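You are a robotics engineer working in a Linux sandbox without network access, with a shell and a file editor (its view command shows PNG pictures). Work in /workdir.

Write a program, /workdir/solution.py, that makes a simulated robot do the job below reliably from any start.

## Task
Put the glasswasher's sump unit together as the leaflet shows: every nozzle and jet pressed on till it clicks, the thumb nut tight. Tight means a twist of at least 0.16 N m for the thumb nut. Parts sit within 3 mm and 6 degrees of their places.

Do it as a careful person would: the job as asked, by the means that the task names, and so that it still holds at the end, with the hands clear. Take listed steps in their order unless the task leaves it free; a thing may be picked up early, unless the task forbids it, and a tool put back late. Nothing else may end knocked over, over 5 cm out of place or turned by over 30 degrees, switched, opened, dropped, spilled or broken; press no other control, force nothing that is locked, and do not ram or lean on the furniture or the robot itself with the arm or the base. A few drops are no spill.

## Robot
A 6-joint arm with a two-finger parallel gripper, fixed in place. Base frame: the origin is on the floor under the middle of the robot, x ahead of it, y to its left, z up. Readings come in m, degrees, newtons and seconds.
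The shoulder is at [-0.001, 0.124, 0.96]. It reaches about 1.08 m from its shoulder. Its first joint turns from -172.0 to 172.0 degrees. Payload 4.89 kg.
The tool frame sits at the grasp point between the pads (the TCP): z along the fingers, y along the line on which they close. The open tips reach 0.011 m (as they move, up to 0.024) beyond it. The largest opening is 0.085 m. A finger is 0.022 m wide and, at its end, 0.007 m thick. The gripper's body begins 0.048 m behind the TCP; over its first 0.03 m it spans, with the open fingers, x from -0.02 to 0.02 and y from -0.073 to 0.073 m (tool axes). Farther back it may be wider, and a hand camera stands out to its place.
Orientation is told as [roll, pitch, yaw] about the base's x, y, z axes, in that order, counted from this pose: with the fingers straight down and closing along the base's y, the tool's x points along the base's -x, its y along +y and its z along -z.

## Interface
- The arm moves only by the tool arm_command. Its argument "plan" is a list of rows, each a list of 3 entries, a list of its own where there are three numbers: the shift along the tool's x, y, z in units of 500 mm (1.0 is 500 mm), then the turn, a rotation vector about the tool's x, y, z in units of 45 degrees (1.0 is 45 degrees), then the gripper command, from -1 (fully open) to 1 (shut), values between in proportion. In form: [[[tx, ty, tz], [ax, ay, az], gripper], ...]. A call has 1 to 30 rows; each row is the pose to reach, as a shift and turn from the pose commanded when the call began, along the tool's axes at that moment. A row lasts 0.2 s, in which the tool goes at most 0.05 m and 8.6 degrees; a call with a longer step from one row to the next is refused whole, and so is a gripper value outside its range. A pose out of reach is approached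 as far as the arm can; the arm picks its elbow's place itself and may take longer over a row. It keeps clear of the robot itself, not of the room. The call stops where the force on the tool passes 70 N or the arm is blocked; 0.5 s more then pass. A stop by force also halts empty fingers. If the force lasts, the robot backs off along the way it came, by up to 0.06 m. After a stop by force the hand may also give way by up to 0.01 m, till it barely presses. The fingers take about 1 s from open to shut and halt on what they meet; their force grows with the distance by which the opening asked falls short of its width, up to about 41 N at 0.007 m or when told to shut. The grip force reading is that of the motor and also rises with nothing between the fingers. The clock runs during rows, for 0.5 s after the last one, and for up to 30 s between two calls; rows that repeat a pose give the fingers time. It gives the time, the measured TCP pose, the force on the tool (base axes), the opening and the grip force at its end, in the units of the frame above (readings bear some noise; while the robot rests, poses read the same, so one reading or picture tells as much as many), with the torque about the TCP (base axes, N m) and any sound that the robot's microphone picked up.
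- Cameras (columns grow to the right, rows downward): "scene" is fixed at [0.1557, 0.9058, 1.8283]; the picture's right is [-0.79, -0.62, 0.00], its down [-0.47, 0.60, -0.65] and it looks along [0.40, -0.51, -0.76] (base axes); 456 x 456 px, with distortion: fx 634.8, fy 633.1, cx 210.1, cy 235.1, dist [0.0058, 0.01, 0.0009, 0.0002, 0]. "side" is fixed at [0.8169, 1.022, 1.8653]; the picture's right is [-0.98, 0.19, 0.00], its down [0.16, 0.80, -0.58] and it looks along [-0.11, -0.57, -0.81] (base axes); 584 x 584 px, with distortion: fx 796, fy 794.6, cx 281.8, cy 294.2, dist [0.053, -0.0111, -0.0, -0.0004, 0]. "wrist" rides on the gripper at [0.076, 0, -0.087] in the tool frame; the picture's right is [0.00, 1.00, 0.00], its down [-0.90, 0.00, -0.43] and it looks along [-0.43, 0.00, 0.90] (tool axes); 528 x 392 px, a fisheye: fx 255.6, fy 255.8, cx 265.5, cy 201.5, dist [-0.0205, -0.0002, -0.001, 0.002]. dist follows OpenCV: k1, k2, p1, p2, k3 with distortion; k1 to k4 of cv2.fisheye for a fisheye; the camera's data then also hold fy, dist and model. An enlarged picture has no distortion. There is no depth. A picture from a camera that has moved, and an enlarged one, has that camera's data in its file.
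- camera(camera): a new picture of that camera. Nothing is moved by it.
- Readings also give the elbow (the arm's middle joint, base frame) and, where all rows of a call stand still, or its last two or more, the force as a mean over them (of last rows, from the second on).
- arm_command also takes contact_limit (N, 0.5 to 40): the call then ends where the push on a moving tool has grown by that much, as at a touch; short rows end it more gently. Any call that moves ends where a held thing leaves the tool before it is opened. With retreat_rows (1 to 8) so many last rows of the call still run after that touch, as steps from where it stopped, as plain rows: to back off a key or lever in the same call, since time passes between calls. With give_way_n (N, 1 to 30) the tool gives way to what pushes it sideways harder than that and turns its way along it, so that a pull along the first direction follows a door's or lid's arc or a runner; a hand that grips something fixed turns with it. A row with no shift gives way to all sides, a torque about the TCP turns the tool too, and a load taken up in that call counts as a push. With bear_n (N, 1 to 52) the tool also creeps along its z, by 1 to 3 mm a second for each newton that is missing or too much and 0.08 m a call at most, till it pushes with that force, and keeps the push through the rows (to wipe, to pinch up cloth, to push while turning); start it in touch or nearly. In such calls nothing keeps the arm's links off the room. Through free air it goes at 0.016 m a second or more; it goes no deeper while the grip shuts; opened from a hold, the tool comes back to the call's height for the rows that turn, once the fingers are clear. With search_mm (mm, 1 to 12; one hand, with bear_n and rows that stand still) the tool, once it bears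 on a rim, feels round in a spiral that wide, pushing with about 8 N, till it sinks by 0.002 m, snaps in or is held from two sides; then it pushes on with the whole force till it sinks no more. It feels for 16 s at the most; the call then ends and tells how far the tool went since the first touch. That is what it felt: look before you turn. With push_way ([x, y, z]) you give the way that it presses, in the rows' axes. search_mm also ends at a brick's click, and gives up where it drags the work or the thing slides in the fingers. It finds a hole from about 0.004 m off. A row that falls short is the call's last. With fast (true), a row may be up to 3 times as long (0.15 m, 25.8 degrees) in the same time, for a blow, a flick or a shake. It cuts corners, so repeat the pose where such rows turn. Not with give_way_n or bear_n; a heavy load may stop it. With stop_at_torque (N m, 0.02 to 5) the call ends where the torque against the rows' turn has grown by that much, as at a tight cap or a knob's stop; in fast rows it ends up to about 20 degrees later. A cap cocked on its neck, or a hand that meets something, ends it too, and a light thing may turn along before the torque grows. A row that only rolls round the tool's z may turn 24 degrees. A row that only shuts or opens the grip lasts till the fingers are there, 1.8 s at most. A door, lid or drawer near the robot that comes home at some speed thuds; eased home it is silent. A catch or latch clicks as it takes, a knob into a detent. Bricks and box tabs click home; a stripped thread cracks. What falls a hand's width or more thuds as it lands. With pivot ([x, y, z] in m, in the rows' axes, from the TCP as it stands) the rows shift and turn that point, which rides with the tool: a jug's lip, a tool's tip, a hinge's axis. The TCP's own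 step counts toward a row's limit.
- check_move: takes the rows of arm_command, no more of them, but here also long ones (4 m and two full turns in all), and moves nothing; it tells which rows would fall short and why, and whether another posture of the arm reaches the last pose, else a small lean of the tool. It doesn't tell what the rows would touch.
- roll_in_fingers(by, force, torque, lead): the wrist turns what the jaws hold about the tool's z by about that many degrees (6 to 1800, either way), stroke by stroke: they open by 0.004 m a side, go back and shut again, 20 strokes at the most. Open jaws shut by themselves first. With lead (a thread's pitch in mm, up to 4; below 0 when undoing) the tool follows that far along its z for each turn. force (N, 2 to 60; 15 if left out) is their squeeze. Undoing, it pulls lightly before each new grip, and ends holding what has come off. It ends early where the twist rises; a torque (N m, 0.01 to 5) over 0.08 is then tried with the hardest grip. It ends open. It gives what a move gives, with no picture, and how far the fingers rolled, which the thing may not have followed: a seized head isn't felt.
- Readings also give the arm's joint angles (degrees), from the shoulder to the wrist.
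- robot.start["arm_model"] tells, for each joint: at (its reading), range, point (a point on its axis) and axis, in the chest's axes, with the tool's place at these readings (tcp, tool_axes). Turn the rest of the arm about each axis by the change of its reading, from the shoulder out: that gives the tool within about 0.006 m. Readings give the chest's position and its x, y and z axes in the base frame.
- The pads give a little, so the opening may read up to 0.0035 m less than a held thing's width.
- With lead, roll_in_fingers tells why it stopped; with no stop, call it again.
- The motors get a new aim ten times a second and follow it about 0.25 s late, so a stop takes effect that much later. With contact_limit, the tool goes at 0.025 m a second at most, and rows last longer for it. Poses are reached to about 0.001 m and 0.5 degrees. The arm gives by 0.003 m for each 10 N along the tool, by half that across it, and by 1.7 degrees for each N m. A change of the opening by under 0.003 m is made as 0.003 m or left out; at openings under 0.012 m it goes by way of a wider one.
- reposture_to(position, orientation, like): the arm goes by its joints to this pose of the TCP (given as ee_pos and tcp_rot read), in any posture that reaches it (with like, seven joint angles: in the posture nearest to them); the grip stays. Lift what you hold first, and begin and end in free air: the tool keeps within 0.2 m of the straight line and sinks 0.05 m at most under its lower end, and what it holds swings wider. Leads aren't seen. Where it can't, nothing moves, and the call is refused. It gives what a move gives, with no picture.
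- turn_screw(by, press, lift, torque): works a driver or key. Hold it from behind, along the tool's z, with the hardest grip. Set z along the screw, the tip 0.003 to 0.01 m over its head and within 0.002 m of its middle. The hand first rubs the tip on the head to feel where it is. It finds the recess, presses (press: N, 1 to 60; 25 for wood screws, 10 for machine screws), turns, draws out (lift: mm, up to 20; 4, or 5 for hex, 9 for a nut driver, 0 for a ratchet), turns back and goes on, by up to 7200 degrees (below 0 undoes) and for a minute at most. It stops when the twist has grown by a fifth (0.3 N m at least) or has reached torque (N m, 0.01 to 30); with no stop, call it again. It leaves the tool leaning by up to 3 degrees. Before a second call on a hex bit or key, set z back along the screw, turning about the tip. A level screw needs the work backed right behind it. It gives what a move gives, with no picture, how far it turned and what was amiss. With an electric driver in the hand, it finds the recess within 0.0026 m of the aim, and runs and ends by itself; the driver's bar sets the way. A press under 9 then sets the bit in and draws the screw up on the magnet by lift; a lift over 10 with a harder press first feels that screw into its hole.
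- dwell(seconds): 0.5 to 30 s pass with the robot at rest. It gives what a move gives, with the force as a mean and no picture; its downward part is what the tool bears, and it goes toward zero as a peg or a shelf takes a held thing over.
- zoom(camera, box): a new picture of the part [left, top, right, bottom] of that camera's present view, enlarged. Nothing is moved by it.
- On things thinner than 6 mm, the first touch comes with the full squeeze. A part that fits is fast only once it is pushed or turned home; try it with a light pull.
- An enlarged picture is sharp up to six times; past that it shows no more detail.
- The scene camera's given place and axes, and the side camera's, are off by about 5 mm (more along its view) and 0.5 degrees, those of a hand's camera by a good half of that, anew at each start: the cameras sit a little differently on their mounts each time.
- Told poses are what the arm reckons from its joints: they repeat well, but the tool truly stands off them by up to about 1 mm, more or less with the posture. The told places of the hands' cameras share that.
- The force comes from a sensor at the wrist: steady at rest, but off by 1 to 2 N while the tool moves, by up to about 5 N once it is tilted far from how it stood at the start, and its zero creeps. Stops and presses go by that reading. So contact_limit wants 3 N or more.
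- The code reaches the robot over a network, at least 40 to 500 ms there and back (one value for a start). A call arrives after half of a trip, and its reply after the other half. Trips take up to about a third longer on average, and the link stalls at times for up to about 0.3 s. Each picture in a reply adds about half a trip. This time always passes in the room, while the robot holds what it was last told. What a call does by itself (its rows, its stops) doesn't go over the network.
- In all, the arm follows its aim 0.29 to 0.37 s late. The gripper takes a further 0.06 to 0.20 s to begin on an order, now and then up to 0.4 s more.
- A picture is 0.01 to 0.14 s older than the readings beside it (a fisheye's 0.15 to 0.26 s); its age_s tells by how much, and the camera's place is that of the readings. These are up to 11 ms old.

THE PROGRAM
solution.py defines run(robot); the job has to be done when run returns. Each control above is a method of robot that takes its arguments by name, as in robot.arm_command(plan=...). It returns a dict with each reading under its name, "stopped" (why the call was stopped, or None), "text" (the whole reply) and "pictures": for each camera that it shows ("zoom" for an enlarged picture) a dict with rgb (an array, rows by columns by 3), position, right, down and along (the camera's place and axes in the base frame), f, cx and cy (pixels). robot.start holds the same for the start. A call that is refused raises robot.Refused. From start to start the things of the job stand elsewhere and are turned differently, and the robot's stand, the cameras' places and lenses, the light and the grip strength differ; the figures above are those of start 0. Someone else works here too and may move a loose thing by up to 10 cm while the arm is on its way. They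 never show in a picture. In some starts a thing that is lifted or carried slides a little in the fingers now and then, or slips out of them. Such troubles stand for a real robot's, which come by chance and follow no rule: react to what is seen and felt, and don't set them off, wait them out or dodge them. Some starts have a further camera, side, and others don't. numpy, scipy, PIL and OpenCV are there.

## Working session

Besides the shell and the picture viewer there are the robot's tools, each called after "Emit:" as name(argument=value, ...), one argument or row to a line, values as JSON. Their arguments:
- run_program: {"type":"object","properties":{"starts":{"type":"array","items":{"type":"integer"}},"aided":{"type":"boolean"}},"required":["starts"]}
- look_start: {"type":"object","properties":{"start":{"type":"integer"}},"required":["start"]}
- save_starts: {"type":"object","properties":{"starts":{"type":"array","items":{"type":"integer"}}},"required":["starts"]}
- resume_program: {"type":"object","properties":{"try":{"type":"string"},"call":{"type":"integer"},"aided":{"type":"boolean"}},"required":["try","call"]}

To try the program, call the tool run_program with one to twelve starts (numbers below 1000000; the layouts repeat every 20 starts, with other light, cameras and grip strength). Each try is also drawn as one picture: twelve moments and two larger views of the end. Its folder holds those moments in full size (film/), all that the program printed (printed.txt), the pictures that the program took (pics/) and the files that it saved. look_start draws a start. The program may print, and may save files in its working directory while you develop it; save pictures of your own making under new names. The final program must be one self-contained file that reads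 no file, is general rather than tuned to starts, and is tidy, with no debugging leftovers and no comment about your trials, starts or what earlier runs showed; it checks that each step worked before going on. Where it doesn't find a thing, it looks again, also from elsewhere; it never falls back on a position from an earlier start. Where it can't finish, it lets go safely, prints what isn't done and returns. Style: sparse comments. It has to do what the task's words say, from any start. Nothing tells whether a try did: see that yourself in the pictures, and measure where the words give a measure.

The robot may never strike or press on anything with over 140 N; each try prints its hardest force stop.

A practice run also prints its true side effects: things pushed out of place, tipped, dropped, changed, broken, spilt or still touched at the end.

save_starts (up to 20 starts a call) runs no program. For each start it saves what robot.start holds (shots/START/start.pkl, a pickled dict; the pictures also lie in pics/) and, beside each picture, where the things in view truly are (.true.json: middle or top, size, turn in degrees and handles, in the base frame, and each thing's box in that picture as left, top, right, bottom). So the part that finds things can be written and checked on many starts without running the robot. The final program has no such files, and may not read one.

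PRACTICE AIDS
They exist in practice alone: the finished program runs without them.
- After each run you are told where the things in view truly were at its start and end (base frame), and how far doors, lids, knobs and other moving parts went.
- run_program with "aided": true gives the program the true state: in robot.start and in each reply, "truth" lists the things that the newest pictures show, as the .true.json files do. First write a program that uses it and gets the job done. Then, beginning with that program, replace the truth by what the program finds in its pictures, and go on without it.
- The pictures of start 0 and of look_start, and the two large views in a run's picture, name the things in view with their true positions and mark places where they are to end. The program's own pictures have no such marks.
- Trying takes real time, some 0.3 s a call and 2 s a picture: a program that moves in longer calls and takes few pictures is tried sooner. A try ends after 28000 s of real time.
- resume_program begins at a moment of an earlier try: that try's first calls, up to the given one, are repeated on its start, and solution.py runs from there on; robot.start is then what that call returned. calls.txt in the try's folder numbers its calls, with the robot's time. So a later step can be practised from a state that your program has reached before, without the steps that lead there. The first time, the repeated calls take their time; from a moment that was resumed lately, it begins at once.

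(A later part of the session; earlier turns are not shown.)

```bash
cd /workdir && sed -n 1,360p src/g_job.py
```

```text
# From the best to the worst: the hand's lean, how far off the fingers' middle a part is taken, and whether over a rim.
STANCES = [(0, inset * MM, False) for inset in (0, 3, -3, 6, -6)] + [(0, 0, True)] + [
    stance for lean, inset in ((10, 3), (18, 5), (25, 6), (33, 6), (42, 7), (52, 8)) for way in (1, -1)
    for stance in ((way * lean, way * inset * MM, False), (way * lean, 0, True))]
LEANS = np.arange(-60, 39, 2)


class Job:
    def __init__(self, robot):
        self.robot, self.arm = robot, Arm(robot)
        self.place = self.room = self.taken_at = None
        self.last_seen, self.fumbles = self.arm.aim.at, 0
        self.loose, self.rails, self.misses = [], [], []
        self.fitted, self.visited, self.fast = {}, set(), set()

    # Getting about

    def blocks(self, but=None):
        plate = self.room.plate
        posts = [(FILTER_SEAT, 0.03, SOCKET_RIM), (PIPE_SEAT, 0.021, SOCKET_RIM),
                 (np.zeros(3), 0.018, SHOULDER), (np.zeros(3), 0.008, SHAFT_END), (np.zeros(3), 0.005, SPINDLE_TOP)]
        return ([Block(plate.shifted(at), (r, r), height, r) for at, r, height in posts]
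                + [self.room.slab()] + self.room.trays + self.room.fences
                + [block for part in self.known() if part is not but for block in part.obstacles()])

    def clearance(self, poses, opening, blocks, load=np.zeros((0, 3))):
        """The least room that hand, wrist and load have at these poses; more is asked far from the fingertips."""
        joints = [self.arm.joints(pose) for pose in poses]
        if any(housings is None for housings in joints):
            return -1.0
        hull = np.vstack([hand_points(opening), load])
        margins = np.r_[np.clip(-0.12 * hull[:, 2], 0, 0.012), [HOUSING + 0.015] * 3]
        points = np.array([np.vstack([pose.point(hull), housings]) for pose, housings in zip(poses, joints)])
        if (points[..., 2] - margins)[:, margins > 0].min() < self.room.table + TRAY_FLOOR:
            return -1.0
        return min((block.distance(points) - margins).min() for block in blocks)

    def roomiest(self, choices, opening, load=np.zeros((0, 3))):
        """Of several lists of poses, the one with room for the hand and little turning to do, and that room."""
        arm, blocks = self.arm, self.blocks()
        rooms = np.array([self.clearance(poses, opening, blocks, load) for poses in choices])
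        twists = np.array([arm.twist(poses[0]) for poses in choices])
        k = np.argmax(np.minimum(rooms, 0.012) - 1e-5 * (np.abs(twists) + np.abs(twists - arm.twist(arm.aim))))
        return choices[k], rooms[k]

    def load(self):
        if not self.arm.held:
            return np.zeros((0, 3))
        hull = [grid(block.pose.point(UP * z), block.pose.axes, *np.add(block.half, 1e-4), min(block.half))
                for block in self.arm.held.blocks() for z in (0, block.height)]
        return np.vstack([points.reshape(-1, 3) for points in hull])

    def in_reach(self, pose):
        """The pose, drawn level towards the robot as far as the arm needs."""
        inward = unit((self.arm.base - pose.at) * [1, 1, 0])
        drawn = (Pose(pose.at + inward * pull, pose.axes) for pull in np.arange(0, 0.3, 0.01))
        return next((nearer for nearer in drawn if self.arm.joints(nearer) is not None), pose)

    def routes(self, goal):
        """Ways up, across and down to the goal, the low and straight ones first."""
        arm, start = self.arm, self.arm.aim
        swing = heading(goal.at - arm.base) - heading(start.at - arm.base) + arm.twist(goal) - arm.twist(start)
        swing += wrap(heading(goal.axes[:, 1]) - heading(start.axes[:, 1]) - swing)
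        for z in np.arange(0, 0.26, 0.03) + max(start.at[2], goal.at[2]):
            first, last = (self.in_reach(end.at_height(z)) for end in (start, goal))
            rise, fall = (self.in_reach(end.raised(min(z - end.at[2], 0.04))) for end in (start, goal))
            halfway = level(swing / 2) @ start.axes
            yield [rise, first, Pose((first.at + last.at) / 2, halfway), last, fall]
            for middle in (last.at, first.at, np.append(self.place.point([-0.1, -0.1, 0])[:2], z)):
                yield [rise, first, *(Pose(middle, axes) for axes in (start.axes, halfway, goal.axes)), last, fall]

    def travel(self, goal):
        arm = self.arm
        if not self.room:
            return self.go(arm.aim.at_height(max(arm.aim.at[2], goal.at[2])), goal)
        hand = arm.width() if arm.held else arm.opening, self.blocks(), self.load()
        wanted = np.clip(self.clearance([self.in_reach(arm.aim.raised(0.04)), goal], *hand) - 0.002, 0, 0.02)
        for rise, *between, fall in self.routes(goal):
            rows = arm.rows([rise, *between, fall, goal], 0.015)
            if self.clearance(rows[len(arm.rows([rise], 0.015)) - 1:], *hand) > wanted:
                return self.go(rise, *between, *(fall.towards(goal, share) for share in (0, 0.35, 0.7, 1)))
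        raise Retry("no free way")

    def go(self, *route, **options):
        if not self.arm.move(*route, **options):
            raise Retry("the hand was held up on its way")

    # Looking

    def vantage(self, point, height):
        """Takes the camera above a point on the table."""
        axes = hand_axes(heading(self.place.axes[:, 0]))
        eyes = (point + (self.place.at - point) * k + UP * height for k in np.arange(0, 1, 0.05))
        for pose in (self.in_reach(self.arm.with_eye_at(eye, axes)) for eye in eyes):
            if not self.room or self.clearance([pose], WIDEST, self.blocks()) > 0.02:
                return self.travel(pose)
        raise Retry("no place to look from")

    def calibrate(self, plate):
        """Corrects the hand camera's mounting from views of the spindle; gives the plate, or None if it moved."""
        arm, tip, views = self.arm, plate.point(UP * SPINDLE_TOP), []
        for yaw, lean, ahead, height in CALIBRATION:
            axes = hand_axes(heading(self.place.axes[:, 0]) + yaw, lean)
            pose = Pose(tip - axes @ [ahead, 0, height], axes)
            if arm.joints(pose) is not None:
                self.go(pose, rest=2)
                views.append(arm.look(tip - UP * 0.012, 0.02))
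                if fit(views[-1], SPINDLE, plate, 0.012, rise=0.003).quality < 0.25:
                    return None
        mount, plate, misfit = solve_mount(views, plate)
        note("misfit", misfit, len(views))
        if misfit < 0.0004:
            arm.mount = mount
            return plate
        return None

    def find_place(self):
        """Finds the trays in the first pictures or, failing that, in new ones from higher up."""
        arm, pictures = self.arm, self.robot.start["pictures"]
        self.place = find_workplace([View(pictures[camera]) for camera in ("scene", "wrist")])
        for swing in (0, -20, 40):
            if self.place is None:
                self.go(arm.aim.at_height(arm.base[2] + 0.25).swung(arm.base, swing))
                self.place = find_workplace([View(arm.picture(camera)) for camera in pictures])
        return self.place is not None

    def find_room(self):
        arm = self.arm
        for y in (0, 0, 0.06, -0.06, 0):
            self.vantage(self.place.point([-0.08, y, 0]), 0.42)
            plate = find_plate(arm.look(self.place.point([-0.03, y, 0]), 0.2))
            plate = plate and self.calibrate(plate)
            if plate:
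                break
        else:
            raise Failed("the sump plate wasn't found")
        self.place.at[2] = plate.at[2]
        tiles = []
        for y in (-0.28, 0, 0.28):
            self.vantage(self.place.point([-0.06, y, 0]), 0.44)
            middles = [self.place.point([x, 1.25 * y, 0]) for x in (-0.07, 0.17)]
            tiles += [(arm.look(middle, 0.21), middle) for middle in middles]
        self.room = Room([view for view, _ in tiles], self.place, plate)
        self.loose = strongest([part for view, middle in tiles for part in spot(view, self.room, middle, 0.28)],
                               lambda part: part.pose.at)
        for kind in KINDS:
            self.search(kind)
        self.rails = [Block(part.pose, (0.03, 0.03), 0) for part in self.loose if part.kind is RING]
        return True

    def known(self):
        return [*self.loose, *self.fitted.values()]

    def missing(self, kind):
        return sum(part.kind is kind for part in self.known()) < kind.count

    def scan(self, kind, above, middle):
        """Looks from above one point at the patch of table around another for a part that is missing."""
        arm, room = self.arm, self.room
        arm.opening = WIDEST
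        self.vantage(above, 0.36)
        view = arm.look(middle, 0.18)
        rays = [ray for ray, _ in TopView(view, middle, 0.24, fallen=True).faces(kind, 0.2)
                if not any(part.in_sight(view.eye, ray) for part in self.known())]
        spots = [room.landing(view, ray, kind.face[2] * MM) for ray in rays]
        for at in [spot + UP * kind.height / 2 for spot in spots if room.is_open(spot)][:4]:
            part = Part(kind, recognise(arm.look(at, kind.span() + 0.04), room, kind, at))
            note("scan " + kind.name, part.pose, Pose(at, np.eye(3)))
            new = not any(other.in_sight(view.eye, part.middle() - view.eye) for other in self.known())
            if new and part.pose.quality > (0.4 if kind in VIVID else 0.55):
                self.loose.append(part)
            if not self.missing(kind):
                break

    def search(self, kind):
        """Looks for a part around where it was last, then all over the table and in under the arms."""
        last = np.append(self.last_seen[:2], self.room.table)
        looks = [[self.place.point([x, y, 0])] * 2 for x in (-0.12, 0.15) for y in np.linspace(-0.42, 0.36, 4)]
        looks += [self.room.plate.point(np.outer([0.14, 0.02], [x, y, 0])) for x in (-1, 1) for y in (-1, 1)]
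        for above, middle in [(last, last)] + sorted(looks, key=lambda look: apart(look[0], last)):
            if self.missing(kind):
                self.scan(kind, above, middle)

    def find_unit(self):
        """Measures anew where the plate is and how the arms on it are turned."""
        room, sockets = self.room, ((FILTER_SEAT, FILTER_SOCKET), (PIPE_SEAT, PIPE_SOCKET))
        for x, y, search in ((-0.04, 0, 0.015), (-0.04, 0, 0.12), (-0.08, 0.07, 0.12), (0.02, -0.07, 0.12)):
            self.vantage(room.plate.point([x, y, 0]), 0.42)
            view, ends = self.arm.look(room.plate.point([0, 0, 0.08]), 0.16 + search / 2), []
            for seat, socket_shape in sockets:
                tops = [(part.kind.shape, part.pose, np.zeros(3)) for part in self.fitted.values()
                        if apart(part.pose.at, room.plate.point(seat)) < 0.01]
                shape, pose, offset = tops[-1] if tops else (socket_shape, room.plate, seat)
                ends.append(fit(view, shape, slide(view, shape, pose, search), 0.012).shifted(offset))
            note("unit", ends[0].quality, ends[1].quality, apart(ends[0].at, ends[1].at))
            span = apart(ends[0].at, ends[1].at) - apart(FILTER_SEAT, PIPE_SEAT)
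            if abs(span) < 0.003 and min(end.quality for end in ends) > 0.4:
                break
        else:
            raise Failed("the sump plate wasn't found again")
        axes = level(heading(ends[0].at - ends[1].at) - 90)
        middle = (ends[0].at + ends[1].at - axes @ (FILTER_SEAT + PIPE_SEAT)) / 2
        plate = Pose(middle, axes).at_height(room.table)
        note("plate", plate, room.plate)
        if max(apart(plate.point(seat), room.plate.point(seat)) for seat, _ in sockets) > 0.0025:
            for part in self.fitted.values():
                part.pose = plate @ room.plate.inverse() @ part.pose
            room.plate = plate
        for part in self.fitted.values():
            if part.kind.pegs:
                self.find_swing(view, part)
        return view

    def find_swing(self, view, rotor):
        """Measures how an arm is turned on the spindle."""
        shape = [seat.kind.shape[0].moved(seat.offset) if seat in self.fitted else seat.guide[0]
                 for seat in LEAFLET if seat.carrier is rotor.kind]
        seen = Pose(rotor.pose.at, rotor.pose.axes, 0.35)
        for yaw in sorted(np.arange(-60, 61, 2), key=abs):
            seen = best([seen, fit(view, shape, rotor.pose.swung(rotor.pose.at, yaw), 0.002, spin=3)])
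            if seen.quality > 0.6 and abs(yaw) > 4:
                break
        note("swing", seen, rotor.pose)
        self.swing(rotor.kind, wrap(heading(seen.axes[:, 0]) - heading(rotor.pose.axes[:, 0])))

    def swing(self, kind, yaw):
        """Notes that an arm has turned on the spindle, with all that is on it."""
        for seat, part in self.fitted.items():
            if kind in (seat.kind, seat.carrier):
                part.pose = part.pose.swung(self.room.plate.at, yaw)

    # Taking

    def grips(self, part, lean, inset, over_rim):
        """The hand's poses on a part in one stance, each with the part's width between the fingers."""
        kind, slant = part.kind, tilt(part.pose.axes)
        width = kind.width if part.stands() else 2 * kind.radius
        ways = [(yaw, width) for yaw in range(0, 360, 10)]
        tips = part.pose.point(UP * kind.hold_at) if part.stands() else part.middle() - UP * 0.012
        floor = self.room.floor(part.middle())
        if kind.pegs:
            ways = [(heading(part.pose.axes[:, 0]) + yaw, width) for yaw in (0, 180)]
        elif 12 < slant < 168:
            ways = [(heading(part.pose.axes[:, 2]) + yaw, width) for yaw in (0, 180)]
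            ways += [(yaw + 90, kind.height) for yaw, _ in ways if abs(slant - 90) < 12]
        elif kind is RING and tips[2] > floor:
            ways = [(heading(self.place.axes[:, 0]) + yaw, width) for yaw in (-10, 0, 10, 170, 180, 190)]
        corner = (0.011 - abs(inset)) * np.sin(np.radians(abs(lean)))
        tips[2] = max(tips[2] + corner, floor + 0.0012 + max(corner, 0.008 * over_rim))
        if tips[2] > part.middle()[2] + (kind.height / 2 - 0.0015 if abs(slant - 90) > 55 else -0.001):
            return []
        return [(Pose(tips, hand_axes(yaw, lean)).shifted([-inset, 0, -tip_reach(width)]), width) for yaw, width in ways]

    def grasp(self, part):
        """The pose, opening and width that take a part with the most room, and that help to right a fallen one."""
        arm, options = self.arm, [(-np.inf, 0, None, 0, 0)]
        blocks = [block for block in self.blocks(part) if block.height > 0.06 or block.distance(part.top()) < 0.4]
        misses = [pose for pose in self.misses if apart(pose.at, part.middle()) < 0.03]
        wanted = 0.003 * (1 + len(misses))
        for lean, inset, over_rim in STANCES:
            for pose, width in self.grips(part, lean, inset, over_rim):
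                if any(apart(pose.at, miss.at) < 0.002 and angle(pose.axes[:, 0], miss.axes[:, 0]) < 25 for miss in misses):
                    continue
                way_in = [pose.raised(z) for z in (0.002 * over_rim, 0.02, 0.04, 0.06)]
                shut = self.clearance(way_in[:1], width, blocks)
                for gap in (0.007, 0.003) if shut > 0 else ():
                    free = min(shut, self.clearance(way_in, width + 2 * gap, blocks))
                    merit = min(free, wanted + 0.001) + 0.03 * min(free, 0.04) + 0.2 * (gap - abs(inset))
                    merit -= 6e-5 * abs(lean) + 0.0005 * over_rim + 6e-6 * abs(arm.twist(pose))
                    if not part.stands():
                        merit -= 2e-4 * min(tilt(hand_axes(0, last) @ pose.axes.T @ part.pose.axes) for last in LEANS)
                    options.append((merit, free, pose, width + 2 * gap, width))
            _, free, pose, opening, width = max(options, key=lambda option: option[0])
            if free > wanted and part.stands():
                break
        if pose is None:
            return None
        note("grasp", round(tilt(-pose.axes)), ((pose.inverse() @ part.pose).at * 1000).round().tolist(), free)
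        return pose, opening, width

    def examine(self, part):
        """The loose part as a close look shows it."""
        kind = part.kind
        view = self.arm.look(part.middle(), min(kind.span(), 0.09) + 0.04)
        seen = fit(view, kind.shape, part.pose, 0.008, rise=0.0005, spin=2 if kind.pegs else 0)
        if seen.quality < 0.55 or tilt(seen.axes) > 1:
            other = recognise(view, self.room, kind, part.middle())
            note("other", other, seen)
            seen = other if other.quality > max(seen.quality + 0.08, 0.45) else seen
        note("seen", seen, part.pose)
        if seen.quality < 0.38:
            raise Retry(f"the {kind.name} isn't where it was")
        return Part(kind, seen)

    def pick(self, part, pose, opening, width):
        kind, arm = part.kind, self.arm
        self.last_seen, arm.opening = part.middle(), opening
        above = 2 * part.middle()[2] - part.bottom()[2] - pose.point(hand_points(width))[:, 2].min()
        self.travel(pose.raised(above + 0.03))
        self.loose.remove(part)
        seen = self.examine(part)
        shift = seen.middle() - part.middle()
        if np.hypot(*shift[:2]) > 0.004 or abs(shift[2]) > 0.003 or angle(seen.pose.axes[:, 2], part.pose.axes[:, 2]) > 10:
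            self.loose = [seen] + [other for other in self.loose if apart(other.middle(), seen.middle()) > 0.011]
            raise Retry(f"the {kind.name} doesn't lie as it seemed")
        pose = Pose(pose.at + shift * [1, 1, 0], pose.axes)
        arm.settle(pose.raised(above + 0.006))
        short = arm.lower(pose, step=0.004)
        if short > 0.002 and not (part.stands() and above - short > 0.006):
            self.loose.append(seen)
            self.misses.append(pose)
            raise Retry("the fingers met something")
        arm.jaws(0)
        if abs(arm.width() - width) > 0.002:
            arm.jaws(opening)
            self.misses.append(pose)
            raise Retry(f"the fingers didn't get the {kind.name}")
        arm.held = Part(kind, arm.pose().inverse() @ seen.pose)
        arm.held.pose.at[1] -= arm.held.middle()[1]
        self.taken_at, self.fumbles = arm.aim, 0
        self.go(arm.aim.raised(0.04), step=0.015, rest=0)

    def take(self, kind):
        note("----", kind.name)
        self.search(kind)
        parts = [part for part in self.loose if part.kind is kind]
        if not parts:
            raise Failed(f"no {kind.name} is to be seen")
        for part in sorted(parts, key=lambda part: apart(part.pose.at, self.room.plate.at)):
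            grasp = self.grasp(part)
            if grasp:
                return self.pick(part, *grasp)
        self.loose, self.misses = [part for part in self.loose if part.kind is not kind], []
        raise Retry(f"there is no room to take the {kind.name}")

    def check_held(self):
        """Measures how the part sits in the fingers."""
        arm, kind = self.arm, self.arm.held.kind
        hand = arm.pose()
        guess = Part(kind, hand @ arm.held.pose)
        view = arm.look(guess.middle(), 0.09 if kind.pegs else kind.radius + 0.014)
        if kind.pegs:
            seen = fit_bar(view, kind.shape, guess.pose, 0.012)
        else:
            guesses = [guess.pose.turned(guess.top(), turn(hand.axes[:, 1] * np.radians(pitch)), UP * z * MM)
                       for pitch in (0, -6, 6, -13, 13) for z in range(-9, 10, 3)]
            seen = best_fit(view, kind.shape, guesses, 0.012, rise=0.003, sway=5)
        note("held", hand.inverse() @ seen, arm.held.pose)
        if seen.quality > 0.35:
            arm.held.pose = hand.inverse() @ seen

    def held_well(self, seat):
        """Whether the part sits in the fingers so that it can be fitted; pressing and screwing ask for more."""
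        pose, kind = self.arm.held.pose, seat.kind
        if kind.pegs or self.fumbles > 1:
            return bool(kind.pegs)
        if not seat.proud:
            return tilt(-pose.axes) < 35
```

```bash
cd /workdir && sed -n 361,700p src/g_job.py
```

```text
        sticks_out = pose.at[2] - tip_reach(kind.width)
        return tilt(-pose.axes) < 6 and abs(pose.at[0]) < 0.0045 and abs(sticks_out - kind.hold_at) < 0.0025

    def let_go(self, top):
        """Opens the fingers gently and lifts them over the given height."""
        arm, width = self.arm, self.arm.width()
        arm.held, self.last_seen = None, arm.aim.at
        for gap in (0.004, 0.012):
            arm.jaws(width + gap)
        self.go(arm.aim.at_height(top + 0.04), step=0.02, rest=0)

    def leave_at(self, home):
        """Lowers the held part till it touches, at about that pose of the hand, and lets it go."""
        self.travel(home.raised(0.025))
        self.go(home.raised(0.012), step=0.01, rest=0)
        self.arm.lower(home.raised(-0.008), 3, 0.0015)
        self.let_go(home.at[2] + 0.02)

    def set_down(self):
        """Puts the held part on a free spot of a tray, as upright as the hand can lean for it."""
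        arm, held = self.arm, self.arm.held
        spots = np.vstack([grid(tray.pose.point(UP * TRAY_FLOOR), tray.pose.axes, *tray.half, 0.02).reshape(-1, 3)
                           for tray in self.room.trays])
        free = np.min([block.distance(spots) / (4 if block in self.room.fences else 1)
                       for block in self.blocks() + self.rails], 0)
        spots = spots[np.argsort(0.05 * np.linalg.norm(spots - self.place.point([-0.1, 0, 0]), axis=1)
                                 - np.minimum(free, 0.06))[:8]]
        for lean in sorted(LEANS, key=lambda lean: tilt(hand_axes(0, lean) @ held.pose.axes) + 0.2 * abs(lean)):
            hand = Pose(np.zeros(3), hand_axes(0, lean))
            under = Part(held.kind, hand @ held.pose).bottom()
            under[2] = min(under[2], hand.point(hand_points(arm.width()))[:, 2].min())
            homes = [Pose(at, level(yaw)) @ Pose(-under, hand.axes) for at in spots for yaw in range(0, 360, 15)]
            (home, _), room = self.roomiest([[pose, pose.raised(0.06)] for pose in homes], arm.width() + 0.012)
            if room > 0.004:
                note("set down", int(lean), round(tilt(hand.axes @ held.pose.axes)), room)
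                return self.leave_at(home)
        raise Failed(f"there is no room to set the {held.kind.name} down")

    # Fitting

    def carrier(self, seat):
        return next((part.pose for part in self.fitted.values() if part.kind is seat.carrier), self.room.plate)

    def target(self, seat):
        return self.carrier(seat) @ Pose(seat.offset, level(seat.yaw))

    def askew(self, kind):
        """By how many degrees an arm is turned out of the line that the leaflet shows."""
        seat = next(seat for seat in self.fitted if seat.kind is kind)
        return wrap(heading(self.fitted[seat].pose.axes[:, 0]) - heading(self.target(seat).axes[:, 0]), 180)

    def bring(self, seat):
        """Looks at the seat, takes the part over it and looks at that too; gives the part's pose when it is home."""
        arm, kind, carrier, target = self.arm, seat.kind, self.carrier(seat), self.target(seat)
        in_line = heading(arm.held.pose.axes[1]) - 90
        choices = []
        for yaw in (0, 180) if kind.pegs else (-in_line, 180 - in_line) if seat.sag else range(0, 360, 10):
            home = target.swung(target.at, yaw) @ arm.held.pose.inverse()
            ahead = [0.05, 0, 0.05] if seat.sag else [0.03, 0.035 * bool(kind.pegs), seat.mouth + 0.03]
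            aside = Pose(home.at + level(heading(home.axes[:, 1]) - 90) @ ahead, home.axes)
            choices.append([home.raised(0.015), home.raised(0.1), aside])
        (home, _, aside), room = self.roomiest(choices, kind.width + 0.012, np.linspace(arm.lens.eye, [0.02, 0, 0], 12))
        note("room", room)
        if room < -0.002:
            raise Retry(f"there is no room to fit the {kind.name} as it is held")
        self.visited.add(seat)
        self.travel(aside)
        view = arm.look(target.point(UP * seat.mouth), kind.radius + 0.014)
        seen = fit(view, seat.guide, carrier, 0.012, rise=0.0003)
        note("seat", seen, carrier)
        if seen.quality < 0.45:
            self.find_unit()
            raise Retry(f"the seat of the {kind.name} isn't where it was")
        at = seen.at_height(carrier.at[2]).point(seat.offset)
        if seat.sag:
            hub = self.room.plate.at
            self.swing(seat.carrier, wrap(heading(at - hub) - heading(target.at - hub)))
            at = (at + self.target(seat).at) / 2
        target = Pose(at, home.axes @ arm.held.pose.axes)
        self.travel((target @ arm.held.pose.inverse()).raised(seat.mouth + 0.018))
        self.check_held()
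        return target

    def tipped(self, seat, target):
        """A part's pose on its peg, leaning as the arm does under a push."""
        along, across, _ = self.carrier(seat).axes.T * np.radians(seat.sag)
        return Pose(target.at + 0.01 * along, turn(across) @ target.axes)

    def insert(self, seat, home):
        """Lowers the part over its guide; where it catches on the rim, it is tried a little to each side."""
        arm, lowest, caught = self.arm, home.at[2], home.at[2] + seat.mouth - 0.006
        if seat.guide is SPINDLE:
            lowest = max(lowest, self.room.table + SPINDLE_TOP - PALM + 0.004)
            caught -= SPINDLE_TOP - SHAFT_END
        arm.settle(home.raised(seat.mouth + 0.005))
        for k in range(9):
            aim = Pose(home.at + level(137.5 * k)[:, 0] * 0.0005 * np.sqrt(k), home.axes).at_height(lowest - 0.0015)
            left = arm.lower(aim, step=0.003 if seat.mouth > 0.03 else 0.0015) - 0.0015
            if left > 0.002 and arm.pose().at[2] < caught and not seat.proud:
                left = arm.lower(aim.raised(-0.002), 12) - 0.0035
            note("left", left)
            if left < seat.proud + 0.003:
                return
            self.go(arm.aim.raised(0.003), rest=0)
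        self.go(home.raised(seat.mouth + 0.015), step=0.005)
        raise Retry(f"the {seat.kind.name} didn't go on")

    def press(self, seat, home):
        """Pushes down in steps, against the arm's drift, till it clicks or the part slides in the fingers.
        Gives the hand's last pose, raised by what the peg gave way."""
        arm, clicks = self.arm, self.arm.clicks
        way = UP + DRIFT * unit((home.at - arm.base) * [1, 1, 0])
        for _ in range(14):
            before = arm.force()[2]
            push = 0.5 * (arm.pose().at - home.at) * [1, 1, 0] + way * (0.007 if before < 10 else 0.003)
            if not arm.move(Pose(arm.aim.at - push, home.axes), step=0.004, rest=0) or arm.clicks > clicks:
                break
            if arm.force()[2] > HARDEST_PRESS or arm.held and before > 12 and arm.force()[2] < before + 0.3:
                break
        deepest = arm.pose().raised(np.radians(seat.sag) * seat.offset[0] * (0.81 + arm.force()[2] / 72))
        self.go(home.at_height(arm.pose().at[2]), step=0.008, rest=0)
        note("clicked", arm.clicks - clicks, deepest.at[2] - home.at[2])
        if arm.clicks > clicks:
            self.fast.add(seat)
            arm.held = None
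        return deepest

    def ease_off(self, seat, hand):
        """Lets the tipped arm rise till it is level."""
        self.go(hand.at_height(self.arm.pose().at[2] + np.radians(seat.sag) * seat.offset[0]), step=0.003)

    def press_on(self, seat, target):
        """Presses the held nozzle or jet onto its peg; it is let go only once the peg is inside."""
        arm, kind, grip = self.arm, seat.kind, self.arm.held.pose.inverse()
        self.insert(seat, self.tipped(seat, target) @ grip)
        deepest = self.press(seat, self.tipped(seat, target) @ grip)
        yaw = -self.askew(seat.carrier) if seat in self.fast and abs(self.askew(seat.carrier)) < 8 else 0
        self.ease_off(seat, target.swung(self.room.plate.at, yaw) @ grip)
        self.swing(seat.carrier, yaw)
        if seat not in self.fast:
            self.check_held()
            depth = target.at[2] + seat.mouth - (deepest @ arm.held.pose).at[2]
            note("depth", depth)
            if depth < 0.0018 or tilt((arm.pose() @ arm.held.pose).axes) > 12:
                self.go(arm.aim.raised(0.02), step=0.002)
                raise Retry(f"the {kind.name} missed its peg")
        self.let_go(target.at[2] + seat.proud + kind.height)

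    def over(self, seat, pose, opening, tips):
        """Takes the hand over a part on its guide; gives its pose with the fingertips that high on the part."""
        yaws = (0, 180) if seat.sag else range(0, 360, 20)
        homes = [pose @ Pose(UP * (tips + tip_reach(opening)), hand_axes(yaw)) for yaw in yaws]
        above = seat.proud + seat.kind.height - tips
        (top, _), _ = self.roomiest([[home.raised(above), home.raised(0.1)] for home in homes], opening)
        self.arm.opening = opening
        self.travel(top.raised(0.02))
        self.arm.settle(top.raised(0.005))
        return top.raised(-above)

    def push_home(self, seat):
        """Presses a nozzle or jet that stands on its peg with the fingertips."""
        home = self.over(seat, self.tipped(seat, self.target(seat)), 0, seat.kind.height)
        self.arm.lower(home)
        if abs(self.press(seat, home).at[2] - home.at[2]) < 0.0015:
            self.fast.add(seat)
        self.ease_off(seat, home)
        self.go(self.arm.aim.raised(0.02), step=0.005, rest=0)

    def screw_on(self, seat):
        """Turns the nut between the fingers till it is tight, then feels whether it has come all the way down."""
        arm, target = self.arm, self.target(seat)
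        arm.held = None
        tight = any(arm.screw(NUT_TORQUE) for _ in range(4))
        self.let_go(target.at[2] + seat.proud + NUT.height)
        proud = arm.lower(self.over(seat, target, 0, NUT.height).raised(-0.004)) - 0.004
        note("nut proud", proud)
        self.go(arm.aim.raised(0.02), step=0.01, rest=0)
        if tight and abs(proud) < 0.0025:
            self.fast.add(seat)

    def put(self, seat):
        target = self.bring(seat)
        self.fast.discard(seat)
        if not self.held_well(seat):
            raise Retry(f"the {seat.kind.name} has slid in the fingers")
        if seat.sag:
            return self.press_on(seat, target)
        self.insert(seat, target @ self.arm.held.pose.inverse())
        if seat.kind is NUT:
            return self.screw_on(seat)
        self.let_go(target.at[2] + max(seat.kind.height, seat.mouth))

    def inspect(self, seat):
        """Looks aslant at a seat, from up to three sides; gives the pose of the part that is on its guide, if any."""
        arm, kind, target, way = self.arm, seat.kind, self.target(seat), np.array([-0.75, 0, 1])
        top, first = target.point(UP * kind.height), heading(arm.aim.axes[:, 1]) - 90
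        depth = self.room.table + SPINDLE_TOP + 0.15 - top[2]
        sight = arm.lens.eye + np.outer(np.arange(0, depth - 0.03, 0.008), way)
        guesses = [target.raised(z) for z in np.arange(0, seat.mouth + 0.001, 0.002)]
        arm.opening = WIDEST
        for side in (0, 120, -120):
            choices = [[Pose(top, hand_axes(first + side + yaw)).shifted(-arm.lens.eye - way * depth)]
                       for yaw in range(-60, 61, 20)]
            (pose,), room = self.roomiest(choices, WIDEST, sight)
            if room > 0:
                self.travel(pose)
                view = arm.look(top + UP * seat.mouth / 2, kind.radius + 0.012 + seat.mouth / 3)
                seen = best_fit(view, kind.shape[:1], guesses, 0.008 if seat.sag else 0.002, rise=0.0005, sway=3)
                note("inspect " + kind.name, seen, target)
                if seen.quality > 0.45:
                    return seen
        return None

    def step(self, seat):
        """One go at a seat, from wherever the last go left off; tells whether its part is home."""
        arm, kind, target = self.arm, seat.kind, self.target(seat)
        seen = self.inspect(seat) if seat in self.visited and not arm.held else None
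        if seen is None:
            if not arm.held:
                self.take(kind)
            self.visited.discard(seat)
            if self.held_well(seat):
                self.put(seat)
            else:
                self.set_down()
        elif seat.sag and seat not in self.fast:
            hub = self.room.plate.at
            self.swing(seat.carrier, wrap(heading(seen.at - hub) - heading(target.at - hub)))
            self.push_home(seat)
        elif kind is NUT and seat not in self.fast:
            arm.lower(self.over(seat, target.at_height(seen.at[2]), NUT.width + 0.012, NUT.hold_at))
            self.screw_on(seat)
        elif seen.at[2] - target.at[2] > 0.004 and not seat.proud:
            self.loose.append(Part(kind, seen))
            self.take(kind)
        else:
            self.fitted[seat] = Part(kind, target)
        return seat in self.fitted

    def straighten(self, kind):
        """Turns an arm back into line by its outermost nozzle or jet."""
        arm, yaw = self.arm, -self.askew(kind)
        knobs = [part for seat, part in self.fitted.items() if seat.carrier is kind and abs(seat.offset[0]) > 0.1]
        opening = arm.opening = knobs[0].kind.width + 0.014
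        grips = [knob.pose @ Pose(UP * (0.005 + tip_reach(knob.kind.width)), hand_axes(way))
                 for knob in knobs for way in (0, 180)]
        shares = np.linspace(0, yaw, 3 + int(abs(yaw)))
        arc, _ = self.roomiest([[grip.swung(self.room.plate.at, share) for share in shares] for grip in grips], opening)
        self.travel(arc[0].raised(0.03))
        if arm.lower(arc[0], 3) > 0.002:
            raise Retry("the fingers met something")
        arm.jaws(0)
        self.go(*arc)
        self.swing(kind, yaw)
        self.let_go(knobs[0].top()[2])

    def review(self):
        """Looks the unit over from above and sets its arms in line; tells whether they were."""
        self.arm.opening = WIDEST
        view = self.find_unit()
        askew = [kind for kind in (RINSE_ARM, WASH_ARM) if abs(self.askew(kind)) > 0.9]
        note("askew", [round(float(self.askew(kind)), 1) for kind in (RINSE_ARM, WASH_ARM)])
        for kind in askew:
            self.straighten(kind)
        for seat in [seat for seat in self.fitted if seat.proud and not askew]:
            seen = fit(view, seat.kind.shape, self.fitted[seat].pose, 0.004)
            note("final " + seat.kind.name, seen, self.fitted[seat].pose)
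            if seen.quality < 0.4:
                del self.fitted[seat]
        return not askew

    # The whole job

    def recover(self):
        """Lifts the hand till it and its load are clear."""
        arm, blocks, load = self.arm, self.blocks(), self.load()
        opening = arm.width() if arm.held else WIDEST
        if not arm.held and arm.opening == 0 and arm.width() > 0.003:
            arm.jaws(arm.width() + 0.008)
        poses = [self.in_reach(arm.aim.raised(z)) for z in np.arange(0.03, 0.15, 0.01)]
        arm.move(next((pose for pose in poses if self.clearance([pose], opening, blocks, load) > 0.01), poses[0]), step=0.01)

    def persist(self, failure, goes, task, *arguments):
        """Has so many goes at a task, till it tells that it is done."""
        troubled = False
        for _ in range(goes):
            try:
                if troubled and self.room:
                    self.recover()
                troubled = False
                if task(*arguments):
                    return
            except Retry as trouble:
                note("RETRY", trouble)
                print("Trying again:", trouble)
                troubled, self.fumbles = True, self.fumbles + 1
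                if isinstance(trouble, Slipped):
                    self.last_seen = self.arm.aim.at
        raise Failed(failure)

    def assemble(self):
        self.persist("the trays weren't found", 2, self.find_place)
        self.persist("the table couldn't be looked over", 3, self.find_room)
        for _ in range(3):
            for seat in LEAFLET:
                if seat not in self.fitted:
                    self.persist(f"the {seat.kind.name} couldn't be fitted", 20, self.step, seat)
            self.persist("the arms don't stay in line", 6, self.review)
            if len(self.fitted) == len(LEAFLET):
                return
        raise Failed("not all parts are to be seen in their places")

    def withdraw(self):
        """Puts a held part back where it was taken and lifts the hand clear."""
        if self.room:
            self.recover()
            if self.arm.held:
                self.leave_at(self.taken_at)
        return True


def run(robot):
    job = Job(robot)
    try:
        job.assemble()
    except Failed as failure:
        print(f"Not done: {failure}.")
        print("Not fitted:", ", ".join(seat.kind.name for seat in LEAFLET if seat not in job.fitted) or "nothing")
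        with suppress(Failed):
            job.persist("the hand isn't clear", 3, job.withdraw)
```

```bash
cd /workdir && cat src/e_room.py src/e_spot.py
```

```text
def find_workplace(views):
    """Roughly where the middle between the two green trays is; x points away from the robot."""
    masks = [cv2.morphologyEx(is_green(v.smooth).astype(np.float32), cv2.MORPH_OPEN, np.ones((3, 3))) for v in views]
    most, places, green = 0, None, None
    for z in np.arange(0.5, 0.95, 0.005):
        points = grid(np.array([0.55, 0, z]), np.eye(3), 0.65, 1.1, 0.01)
        pixels = [view.project(points) for view in views]
        votes = sum((sample(m, p) > 0.5) & v.shows(p) for v, m, p in zip(views, masks, pixels))
        agreement = (votes > 1).sum() / ((votes > 0).sum() + 100)
        if agreement > most:
            most, places, green = agreement, points, votes > 0
    if most < 0.15:
        return None
    labels, count = ndimage.label(ndimage.binary_closing(green))
    trays = sorted((places[labels == k + 1] for k in range(count)), key=len)[-2:]
    if len(trays) < 2 or len(trays[0]) < 200:
        return None
    a, b = (tray.mean(0) for tray in trays)
    middle = (a + b) / 2
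    return Pose(middle, level(heading(middle) + wrap(heading(a - b) + 90 - heading(middle), 180)))




@dataclass(eq=False)
class Block:
    """An obstacle: a prism on a rounded rectangle, or only a wall of that thickness along its outline."""
    pose: Pose
    half: tuple
    height: float
    rounding: float = 0.0
    wall: float = 0.0

    def outside(self, points):
        beyond = np.abs((points - self.pose.at) @ self.pose.axes[:, :2]) - self.half + self.rounding
        return np.linalg.norm(np.maximum(beyond, 0), axis=-1) + np.minimum(beyond.max(-1), 0) - self.rounding

    def distance(self, points):
        aside = self.outside(points)
        if self.wall:
            aside = np.abs(aside + self.wall / 2) - self.wall / 2
        above = (points - self.pose.at) @ self.pose.axes[:, 2] - self.height
        return np.hypot(np.maximum(aside, 0), np.maximum(above, 0)) + np.minimum(np.maximum(aside, above), 0)


def blend(views, points, feature):
    """The mean of a feature of the colours at those points, over the views that show them."""
    pixels = [view.project(points) for view in views]
    shown = [view.shows(p, 12) for view, p in zip(views, pixels)]
    total = sum(feature(sample(view.smooth, p)) * mask for view, p, mask in zip(views, pixels, shown))
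    return total / np.maximum(sum(shown), 1)


def find_trays(views, place):
    points = grid(place.point(UP * 0.008), place.axes, 0.3, 0.6, 0.002)
    green = ndimage.binary_opening(blend(views, points, is_green) > 0.5)
    labels, count = ndimage.label(ndimage.binary_closing(green, iterations=2))
    trays = []
    for patch in (points[labels == k + 1] for k in range(count)):
        if len(patch) > 5000:
            middle, size, yaw = cv2.minAreaRect(np.float32(patch[:, :2]))
            pose = Pose(np.array([*middle, place.at[2]]), level(yaw))
            trays.append(Block(pose, np.divide(size, 2) - 0.0015, TRAY_RIM, 0.017, 0.004))
    return trays


def find_walls(views, place):
    """Walls beside the trays, known by the long dark seam where they meet the table."""
    def seam(colours):
        value = ndimage.uniform_filter1d(np.log(colours.max(2) + 10), 9, axis=0)
        depth = np.minimum(np.roll(value, 5, 1), np.roll(value, -5, 1)) - value
        return np.clip(depth / 0.2, 0, 1) * (np.roll(hsv(colours)[1], 8, 1) < 0.3)

    walls = []
    for side in (-1, 1):
        axes = place.axes * [side, side, 1]
        points = grid(place.point([0, side * 0.57, 0]), axes, 0.19, 0.15, 0.002)
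        marks = blend(views, points, seam)
        lines = []
        for yaw in np.arange(-8, 8, 0.25):
            out = (points - place.at) @ (level(yaw) @ axes[:, 1])
            votes, bins = np.histogram(out, np.arange(0.44, 0.7, 0.002), weights=marks / len(marks))
            lines.append((votes.max(), bins[votes.argmax()], yaw))
        votes, out, yaw = max(lines)
        if votes > 0.5:
            walls.append(Block(Pose(place.at, level(yaw) @ axes, votes).shifted([0, out + 1, 0]), (3, 1), 3))
    return walls


def find_leaflet(views, place):
    """The leaflet, a bright sheet that leans back behind the plate, with all that is under it."""
    edge = np.linspace(-1, 1, 24)[:, None] * [0, LEAFLET_HALF[1], 0]
    flank = np.linspace(0.01, 0.15, 8)[:, None] * [1, 0, 0]
    border = np.vstack([edge, edge[0] + flank, edge[-1] + flank])
    inward = np.repeat([[1, 0, 0], [0, 1, 0], [0, -1, 0]], [24, 8, 8], 0)
    feet = grid(place.point([0.27, -0.02, 0]), place.axes, 0.11, 0.13, 0.005).reshape(-1, 1, 3)
    greys = [np.log(cv2.GaussianBlur(view.smooth.min(2), (0, 0), 2) + 10) for view in views]
    sheet = Pose(place.at, place.axes, -np.inf)
    for yaw in np.arange(-16, 17, 2):
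        axes = level(yaw) @ place.axes @ turn([0, -np.radians(LEAFLET_SLOPE), 0])
        total, count = 0, 0
        for view, grey in zip(views, greys):
            inner, outer = (view.project(feet + (border + k * inward) @ axes.T) for k in (0.005, -0.008))
            shown = view.shows(inner) & view.shows(outer)
            total += np.clip((sample(grey, inner) - sample(grey, outer)) / 0.25, -1, 1) * shown
            count += shown
        score = (total / np.maximum(count, 1)).mean(1)
        if score.max() > sheet.quality:
            sheet = Pose(feet[score.argmax(), 0], axes, score.max())
    return [Block(sheet.shifted([LEAFLET_HALF[0], 0, 0]), LEAFLET_HALF, 0.005)] if sheet.quality > 0.4 else []


class Room:
    """What stands on and around the table."""

    def __init__(self, views, place, plate):
        self.table, self.plate = plate.at[2], plate
        self.trays = find_trays(views, place)
        self.fences = find_walls(views, place) + find_leaflet(views, place)

    def slab(self):
        return Block(self.plate, PLATE_HALF, PLATE_TOP, 0.015)

    def floor(self, at):
        if self.slab().outside(at) < 0:
            return self.table + PLATE_TOP
        return self.table + TRAY_FLOOR * any(tray.outside(at) < 0 for tray in self.trays)

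    def landing(self, view, ray, height):
        """The spot on the plate, a tray or the table over which the ray passes at that height."""
        for floor in self.table + np.array([PLATE_TOP, TRAY_FLOOR, 0]):
            at = view.at_height(ray, floor + height) - UP * height
            if self.floor(at) >= floor:
                return at

    def is_open(self, at):
        taken = [self.plate.point(seat) for seat in (FILTER_SEAT, PIPE_SEAT, np.zeros(3))]
        return all(apart(at, place) > 0.028 for place in taken) and all(f.distance(at) > 0 for f in self.fences)


class TopView:
    """The part of a picture within radius of a point, as seen from straight above with pixels of 1 mm."""

    def __init__(self, view, around, radius, fallen=False):
        self.view = view
        self.points = grid(around + UP * 0.02, np.eye(3), radius + 0.03, radius + 0.03, MM)
        pixels = view.project(self.points)
        flat, shown = sample(view.smooth, pixels), view.shows(pixels)
        self.inside = shown & (np.linalg.norm((self.points - around)[..., :2], axis=2) < radius)
        self.field = edge_field(flat)
        hue, saturation, value = hsv(flat)
        shade = value / (cv2.medianBlur(value.astype(np.uint8), 91) + 1.0)
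        plain = saturation < np.where(is_green(flat), 0.24, 0.3)
        lines = np.ones((1, 7)), np.ones((7, 1)), np.eye(5), np.eye(5)[::-1]
        dots = value < 0.9 * np.min([cv2.morphologyEx(value, cv2.MORPH_CLOSE, np.uint8(line)) for line in lines], 0)
        yellow = (np.abs(hue - 47) < 15) & (saturation > 0.42)
        paints = {"pitch": shade < 0.27,
                  "black": (shade > 0.27) & (shade < 0.68) & (saturation * value < 18),
                  "white": plain & (shade > 1.15),
                  "grey": plain & (shade > 0.7),
                  "dotted": plain & ndimage.binary_dilation(dots, iterations=5),
                  "blue": (np.abs(hue - 215) < 22) & (saturation > 0.4),
                  "yellow": yellow,
                  "brass": ndimage.binary_dilation(yellow, iterations=4, mask=value > 235),
                  "red": (np.abs(wrap(hue - 2)) < 14) & (saturation > 0.38)}
        if fallen:
            paints["pitch"] = paints["black"] = paints["pitch"] | paints["black"]
        self.paints = {colour: np.float32(mask & shown) for colour, mask in paints.items()}

    def faces(self, kind, least):
        """Rays to where the picture has a round face of the kind's size and colour, each with its score."""
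        inner, outer, height = kind.face
        if self.paints[kind.colour].sum() < outer ** 2 - inner ** 2:
            return []
        depth = self.view.eye[2] - self.points[0, 0, 2]
        y, x = np.mgrid[-32:33, -32:33] * (depth + 0.017 - height * MM) / depth
        r, bearing = np.hypot(x, y), np.arctan2(y, x)
        face = np.float32((r >= inner) & (r < outer - 0.5))
        rims = sum(np.exp(-0.5 * (r - rim) ** 2) for rim in (inner, outer) if rim)
        roundness = sum(cv2.filter2D(self.field[..., k], -1, np.float32(rims * wave(2 * bearing) / rims.sum()))
                        for k, wave in enumerate((np.cos, np.sin)))
        painted = cv2.filter2D(self.paints[kind.colour], -1, face / face.sum())
        score = (roundness + 0.3 * painted) * (painted > 0.5) * self.inside
        peaks = (score > least) & (score == cv2.dilate(score, np.ones((int(3 * outer),) * 2)))
        order = np.argsort(-score[peaks])
        return list(zip(self.points[peaks][order] - self.view.eye, score[peaks][order]))


def bar_axes(view, kind, at):
    """Which way an arm with its hub at that place points, or None where no bar leaves the hub."""
    angles = np.radians(np.arange(0, 180, 0.5))[:, None, None]
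    along = np.concatenate([np.cos(angles), np.sin(angles), 0 * angles], 2)
    spine = at + UP * (kind.height - 0.006) + along * np.outer([-1, 1], np.arange(0.028, 0.12, 0.004)).reshape(-1, 1)
    left, right, inner_left, inner_right = (np.log(view.colours(spine + np.cross(UP, along) * kind.radius * k) + 15)
                                            for k in (0.8, -0.8, 0.25, -0.25))
    contrast = np.minimum(np.linalg.norm(inner_left - left, axis=2), np.linalg.norm(inner_right - right, axis=2))
    contrast -= np.linalg.norm(inner_left - inner_right, axis=2)
    score = np.mean(np.clip(contrast / 0.2, 0, 1) * view.shows(view.project(spine)), 1)
    score = ndimage.gaussian_filter1d(score, 2, mode="wrap")
    return level(score.argmax() / 2) if score.max() > 0.3 else None


@dataclass(eq=False)
class Part:
    kind: Kind
    pose: Pose
    score: float = 0.0

    def top(self):
        return self.pose.point(UP * self.kind.height)

    def middle(self):
        return self.pose.point(UP * self.kind.height / 2)

    def bottom(self):
        """The point under the middle that is level with the lowest one."""
        slant = np.radians(tilt(self.pose.axes))
        lowest = (self.kind.shape[0].profile @ [-np.sin(slant), np.cos(slant)]).min(initial=0)
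        return np.append(self.middle()[:2], self.pose.at[2] + lowest)

    def stands(self):
        return tilt(self.pose.axes) < 35

    def in_sight(self, eye, ray):
        return min(off_line(point, eye, ray) for point in (self.pose.at, self.middle(), self.top())) < self.kind.radius

    def blocks(self):
        radius, height, span = self.kind.radius, self.kind.height, self.kind.span()
        hub = Block(self.pose, (radius, radius), height, radius)
        return [hub, Block(self.pose, (span, 0.6 * radius), height - 0.006)] if self.kind.pegs else [hub]

    def obstacles(self):
        span = self.kind.span()
        return self.blocks() if self.stands() else [Block(Pose(self.middle(), np.eye(3)), (span, span), span, span)]


def strongest(parts, position):
    """Of the parts that claim the same position, the ones that are seen best."""
    kept = []
    for part in sorted(parts, key=lambda part: -part.score):
        if all(apart(position(part), position(other)) > 0.7 * (part.kind.radius + other.kind.radius) for other in kept):
            kept.append(part)
    return kept


def spot(view, room, around, radius):
    """The loose parts that stand upright within radius of a point on the table."""
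    top, found = TopView(view, around, radius), []
    for kind in KINDS:
        rise = UP * kind.face[2] * MM
        rail = RAIL_HEIGHT * (kind is RING)
        for ray, score in top.faces(kind, 0.33)[:kind.count + 3]:
            at = room.landing(view, ray, rail + rise[2]) + UP * rail
            axes = bar_axes(view, kind, at) if kind.pegs else np.eye(3)
            rim = grid(at + rise, np.eye(3), kind.radius, kind.radius, 1.99 * kind.radius)
            if axes is not None and room.is_open(at) and view.shows(view.project(rim)).all():
                pose = fit(view, kind.shape, Pose(at, axes), 0.004, spin=2 if kind.pegs else 0)
                if pose.quality > 0.55:
                    found.append(Part(kind, pose, pose.quality + score + 0.4 * bool(kind.pegs)))
    return strongest(found, lambda part: view.at_height(part.top() - view.eye, room.table))


def recognise(view, room, kind, at):
    """The best fitting pose of a part near that point, however it has come to rest."""
    if kind.pegs:
        foot = slide(view, kind.shape[:1], Pose(at - UP * kind.height / 2, np.eye(3)), 0.015).at
        axes = bar_axes(view, kind, foot)
        return Pose(foot, np.eye(3)) if axes is None else fit_bar(view, kind.shape, Pose(foot, axes), 0.03)
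    guesses = []
    for slant in (0, 20, 45, 70, 90) + (110, 135, 160, 180) * (kind not in EITHER_WAY_UP):
        for yaw in np.linspace(0, 360, 1 + int(23 * np.sin(np.radians(slant))), endpoint=False):
            part = Part(kind, Pose(np.zeros(3), level(yaw) @ turn([0, np.radians(slant), 0])))
            for rail in (0, RAIL_HEIGHT) if slant == 0 else (0,):
                under = room.landing(view, at - view.eye, rail + (part.middle() - part.bottom())[2])
                guesses.append(Pose(under + UP * rail - part.bottom(), part.pose.axes))
    return best_fit(view, kind.shape, guesses, 0.012, rise=0.002, sway=10)
```

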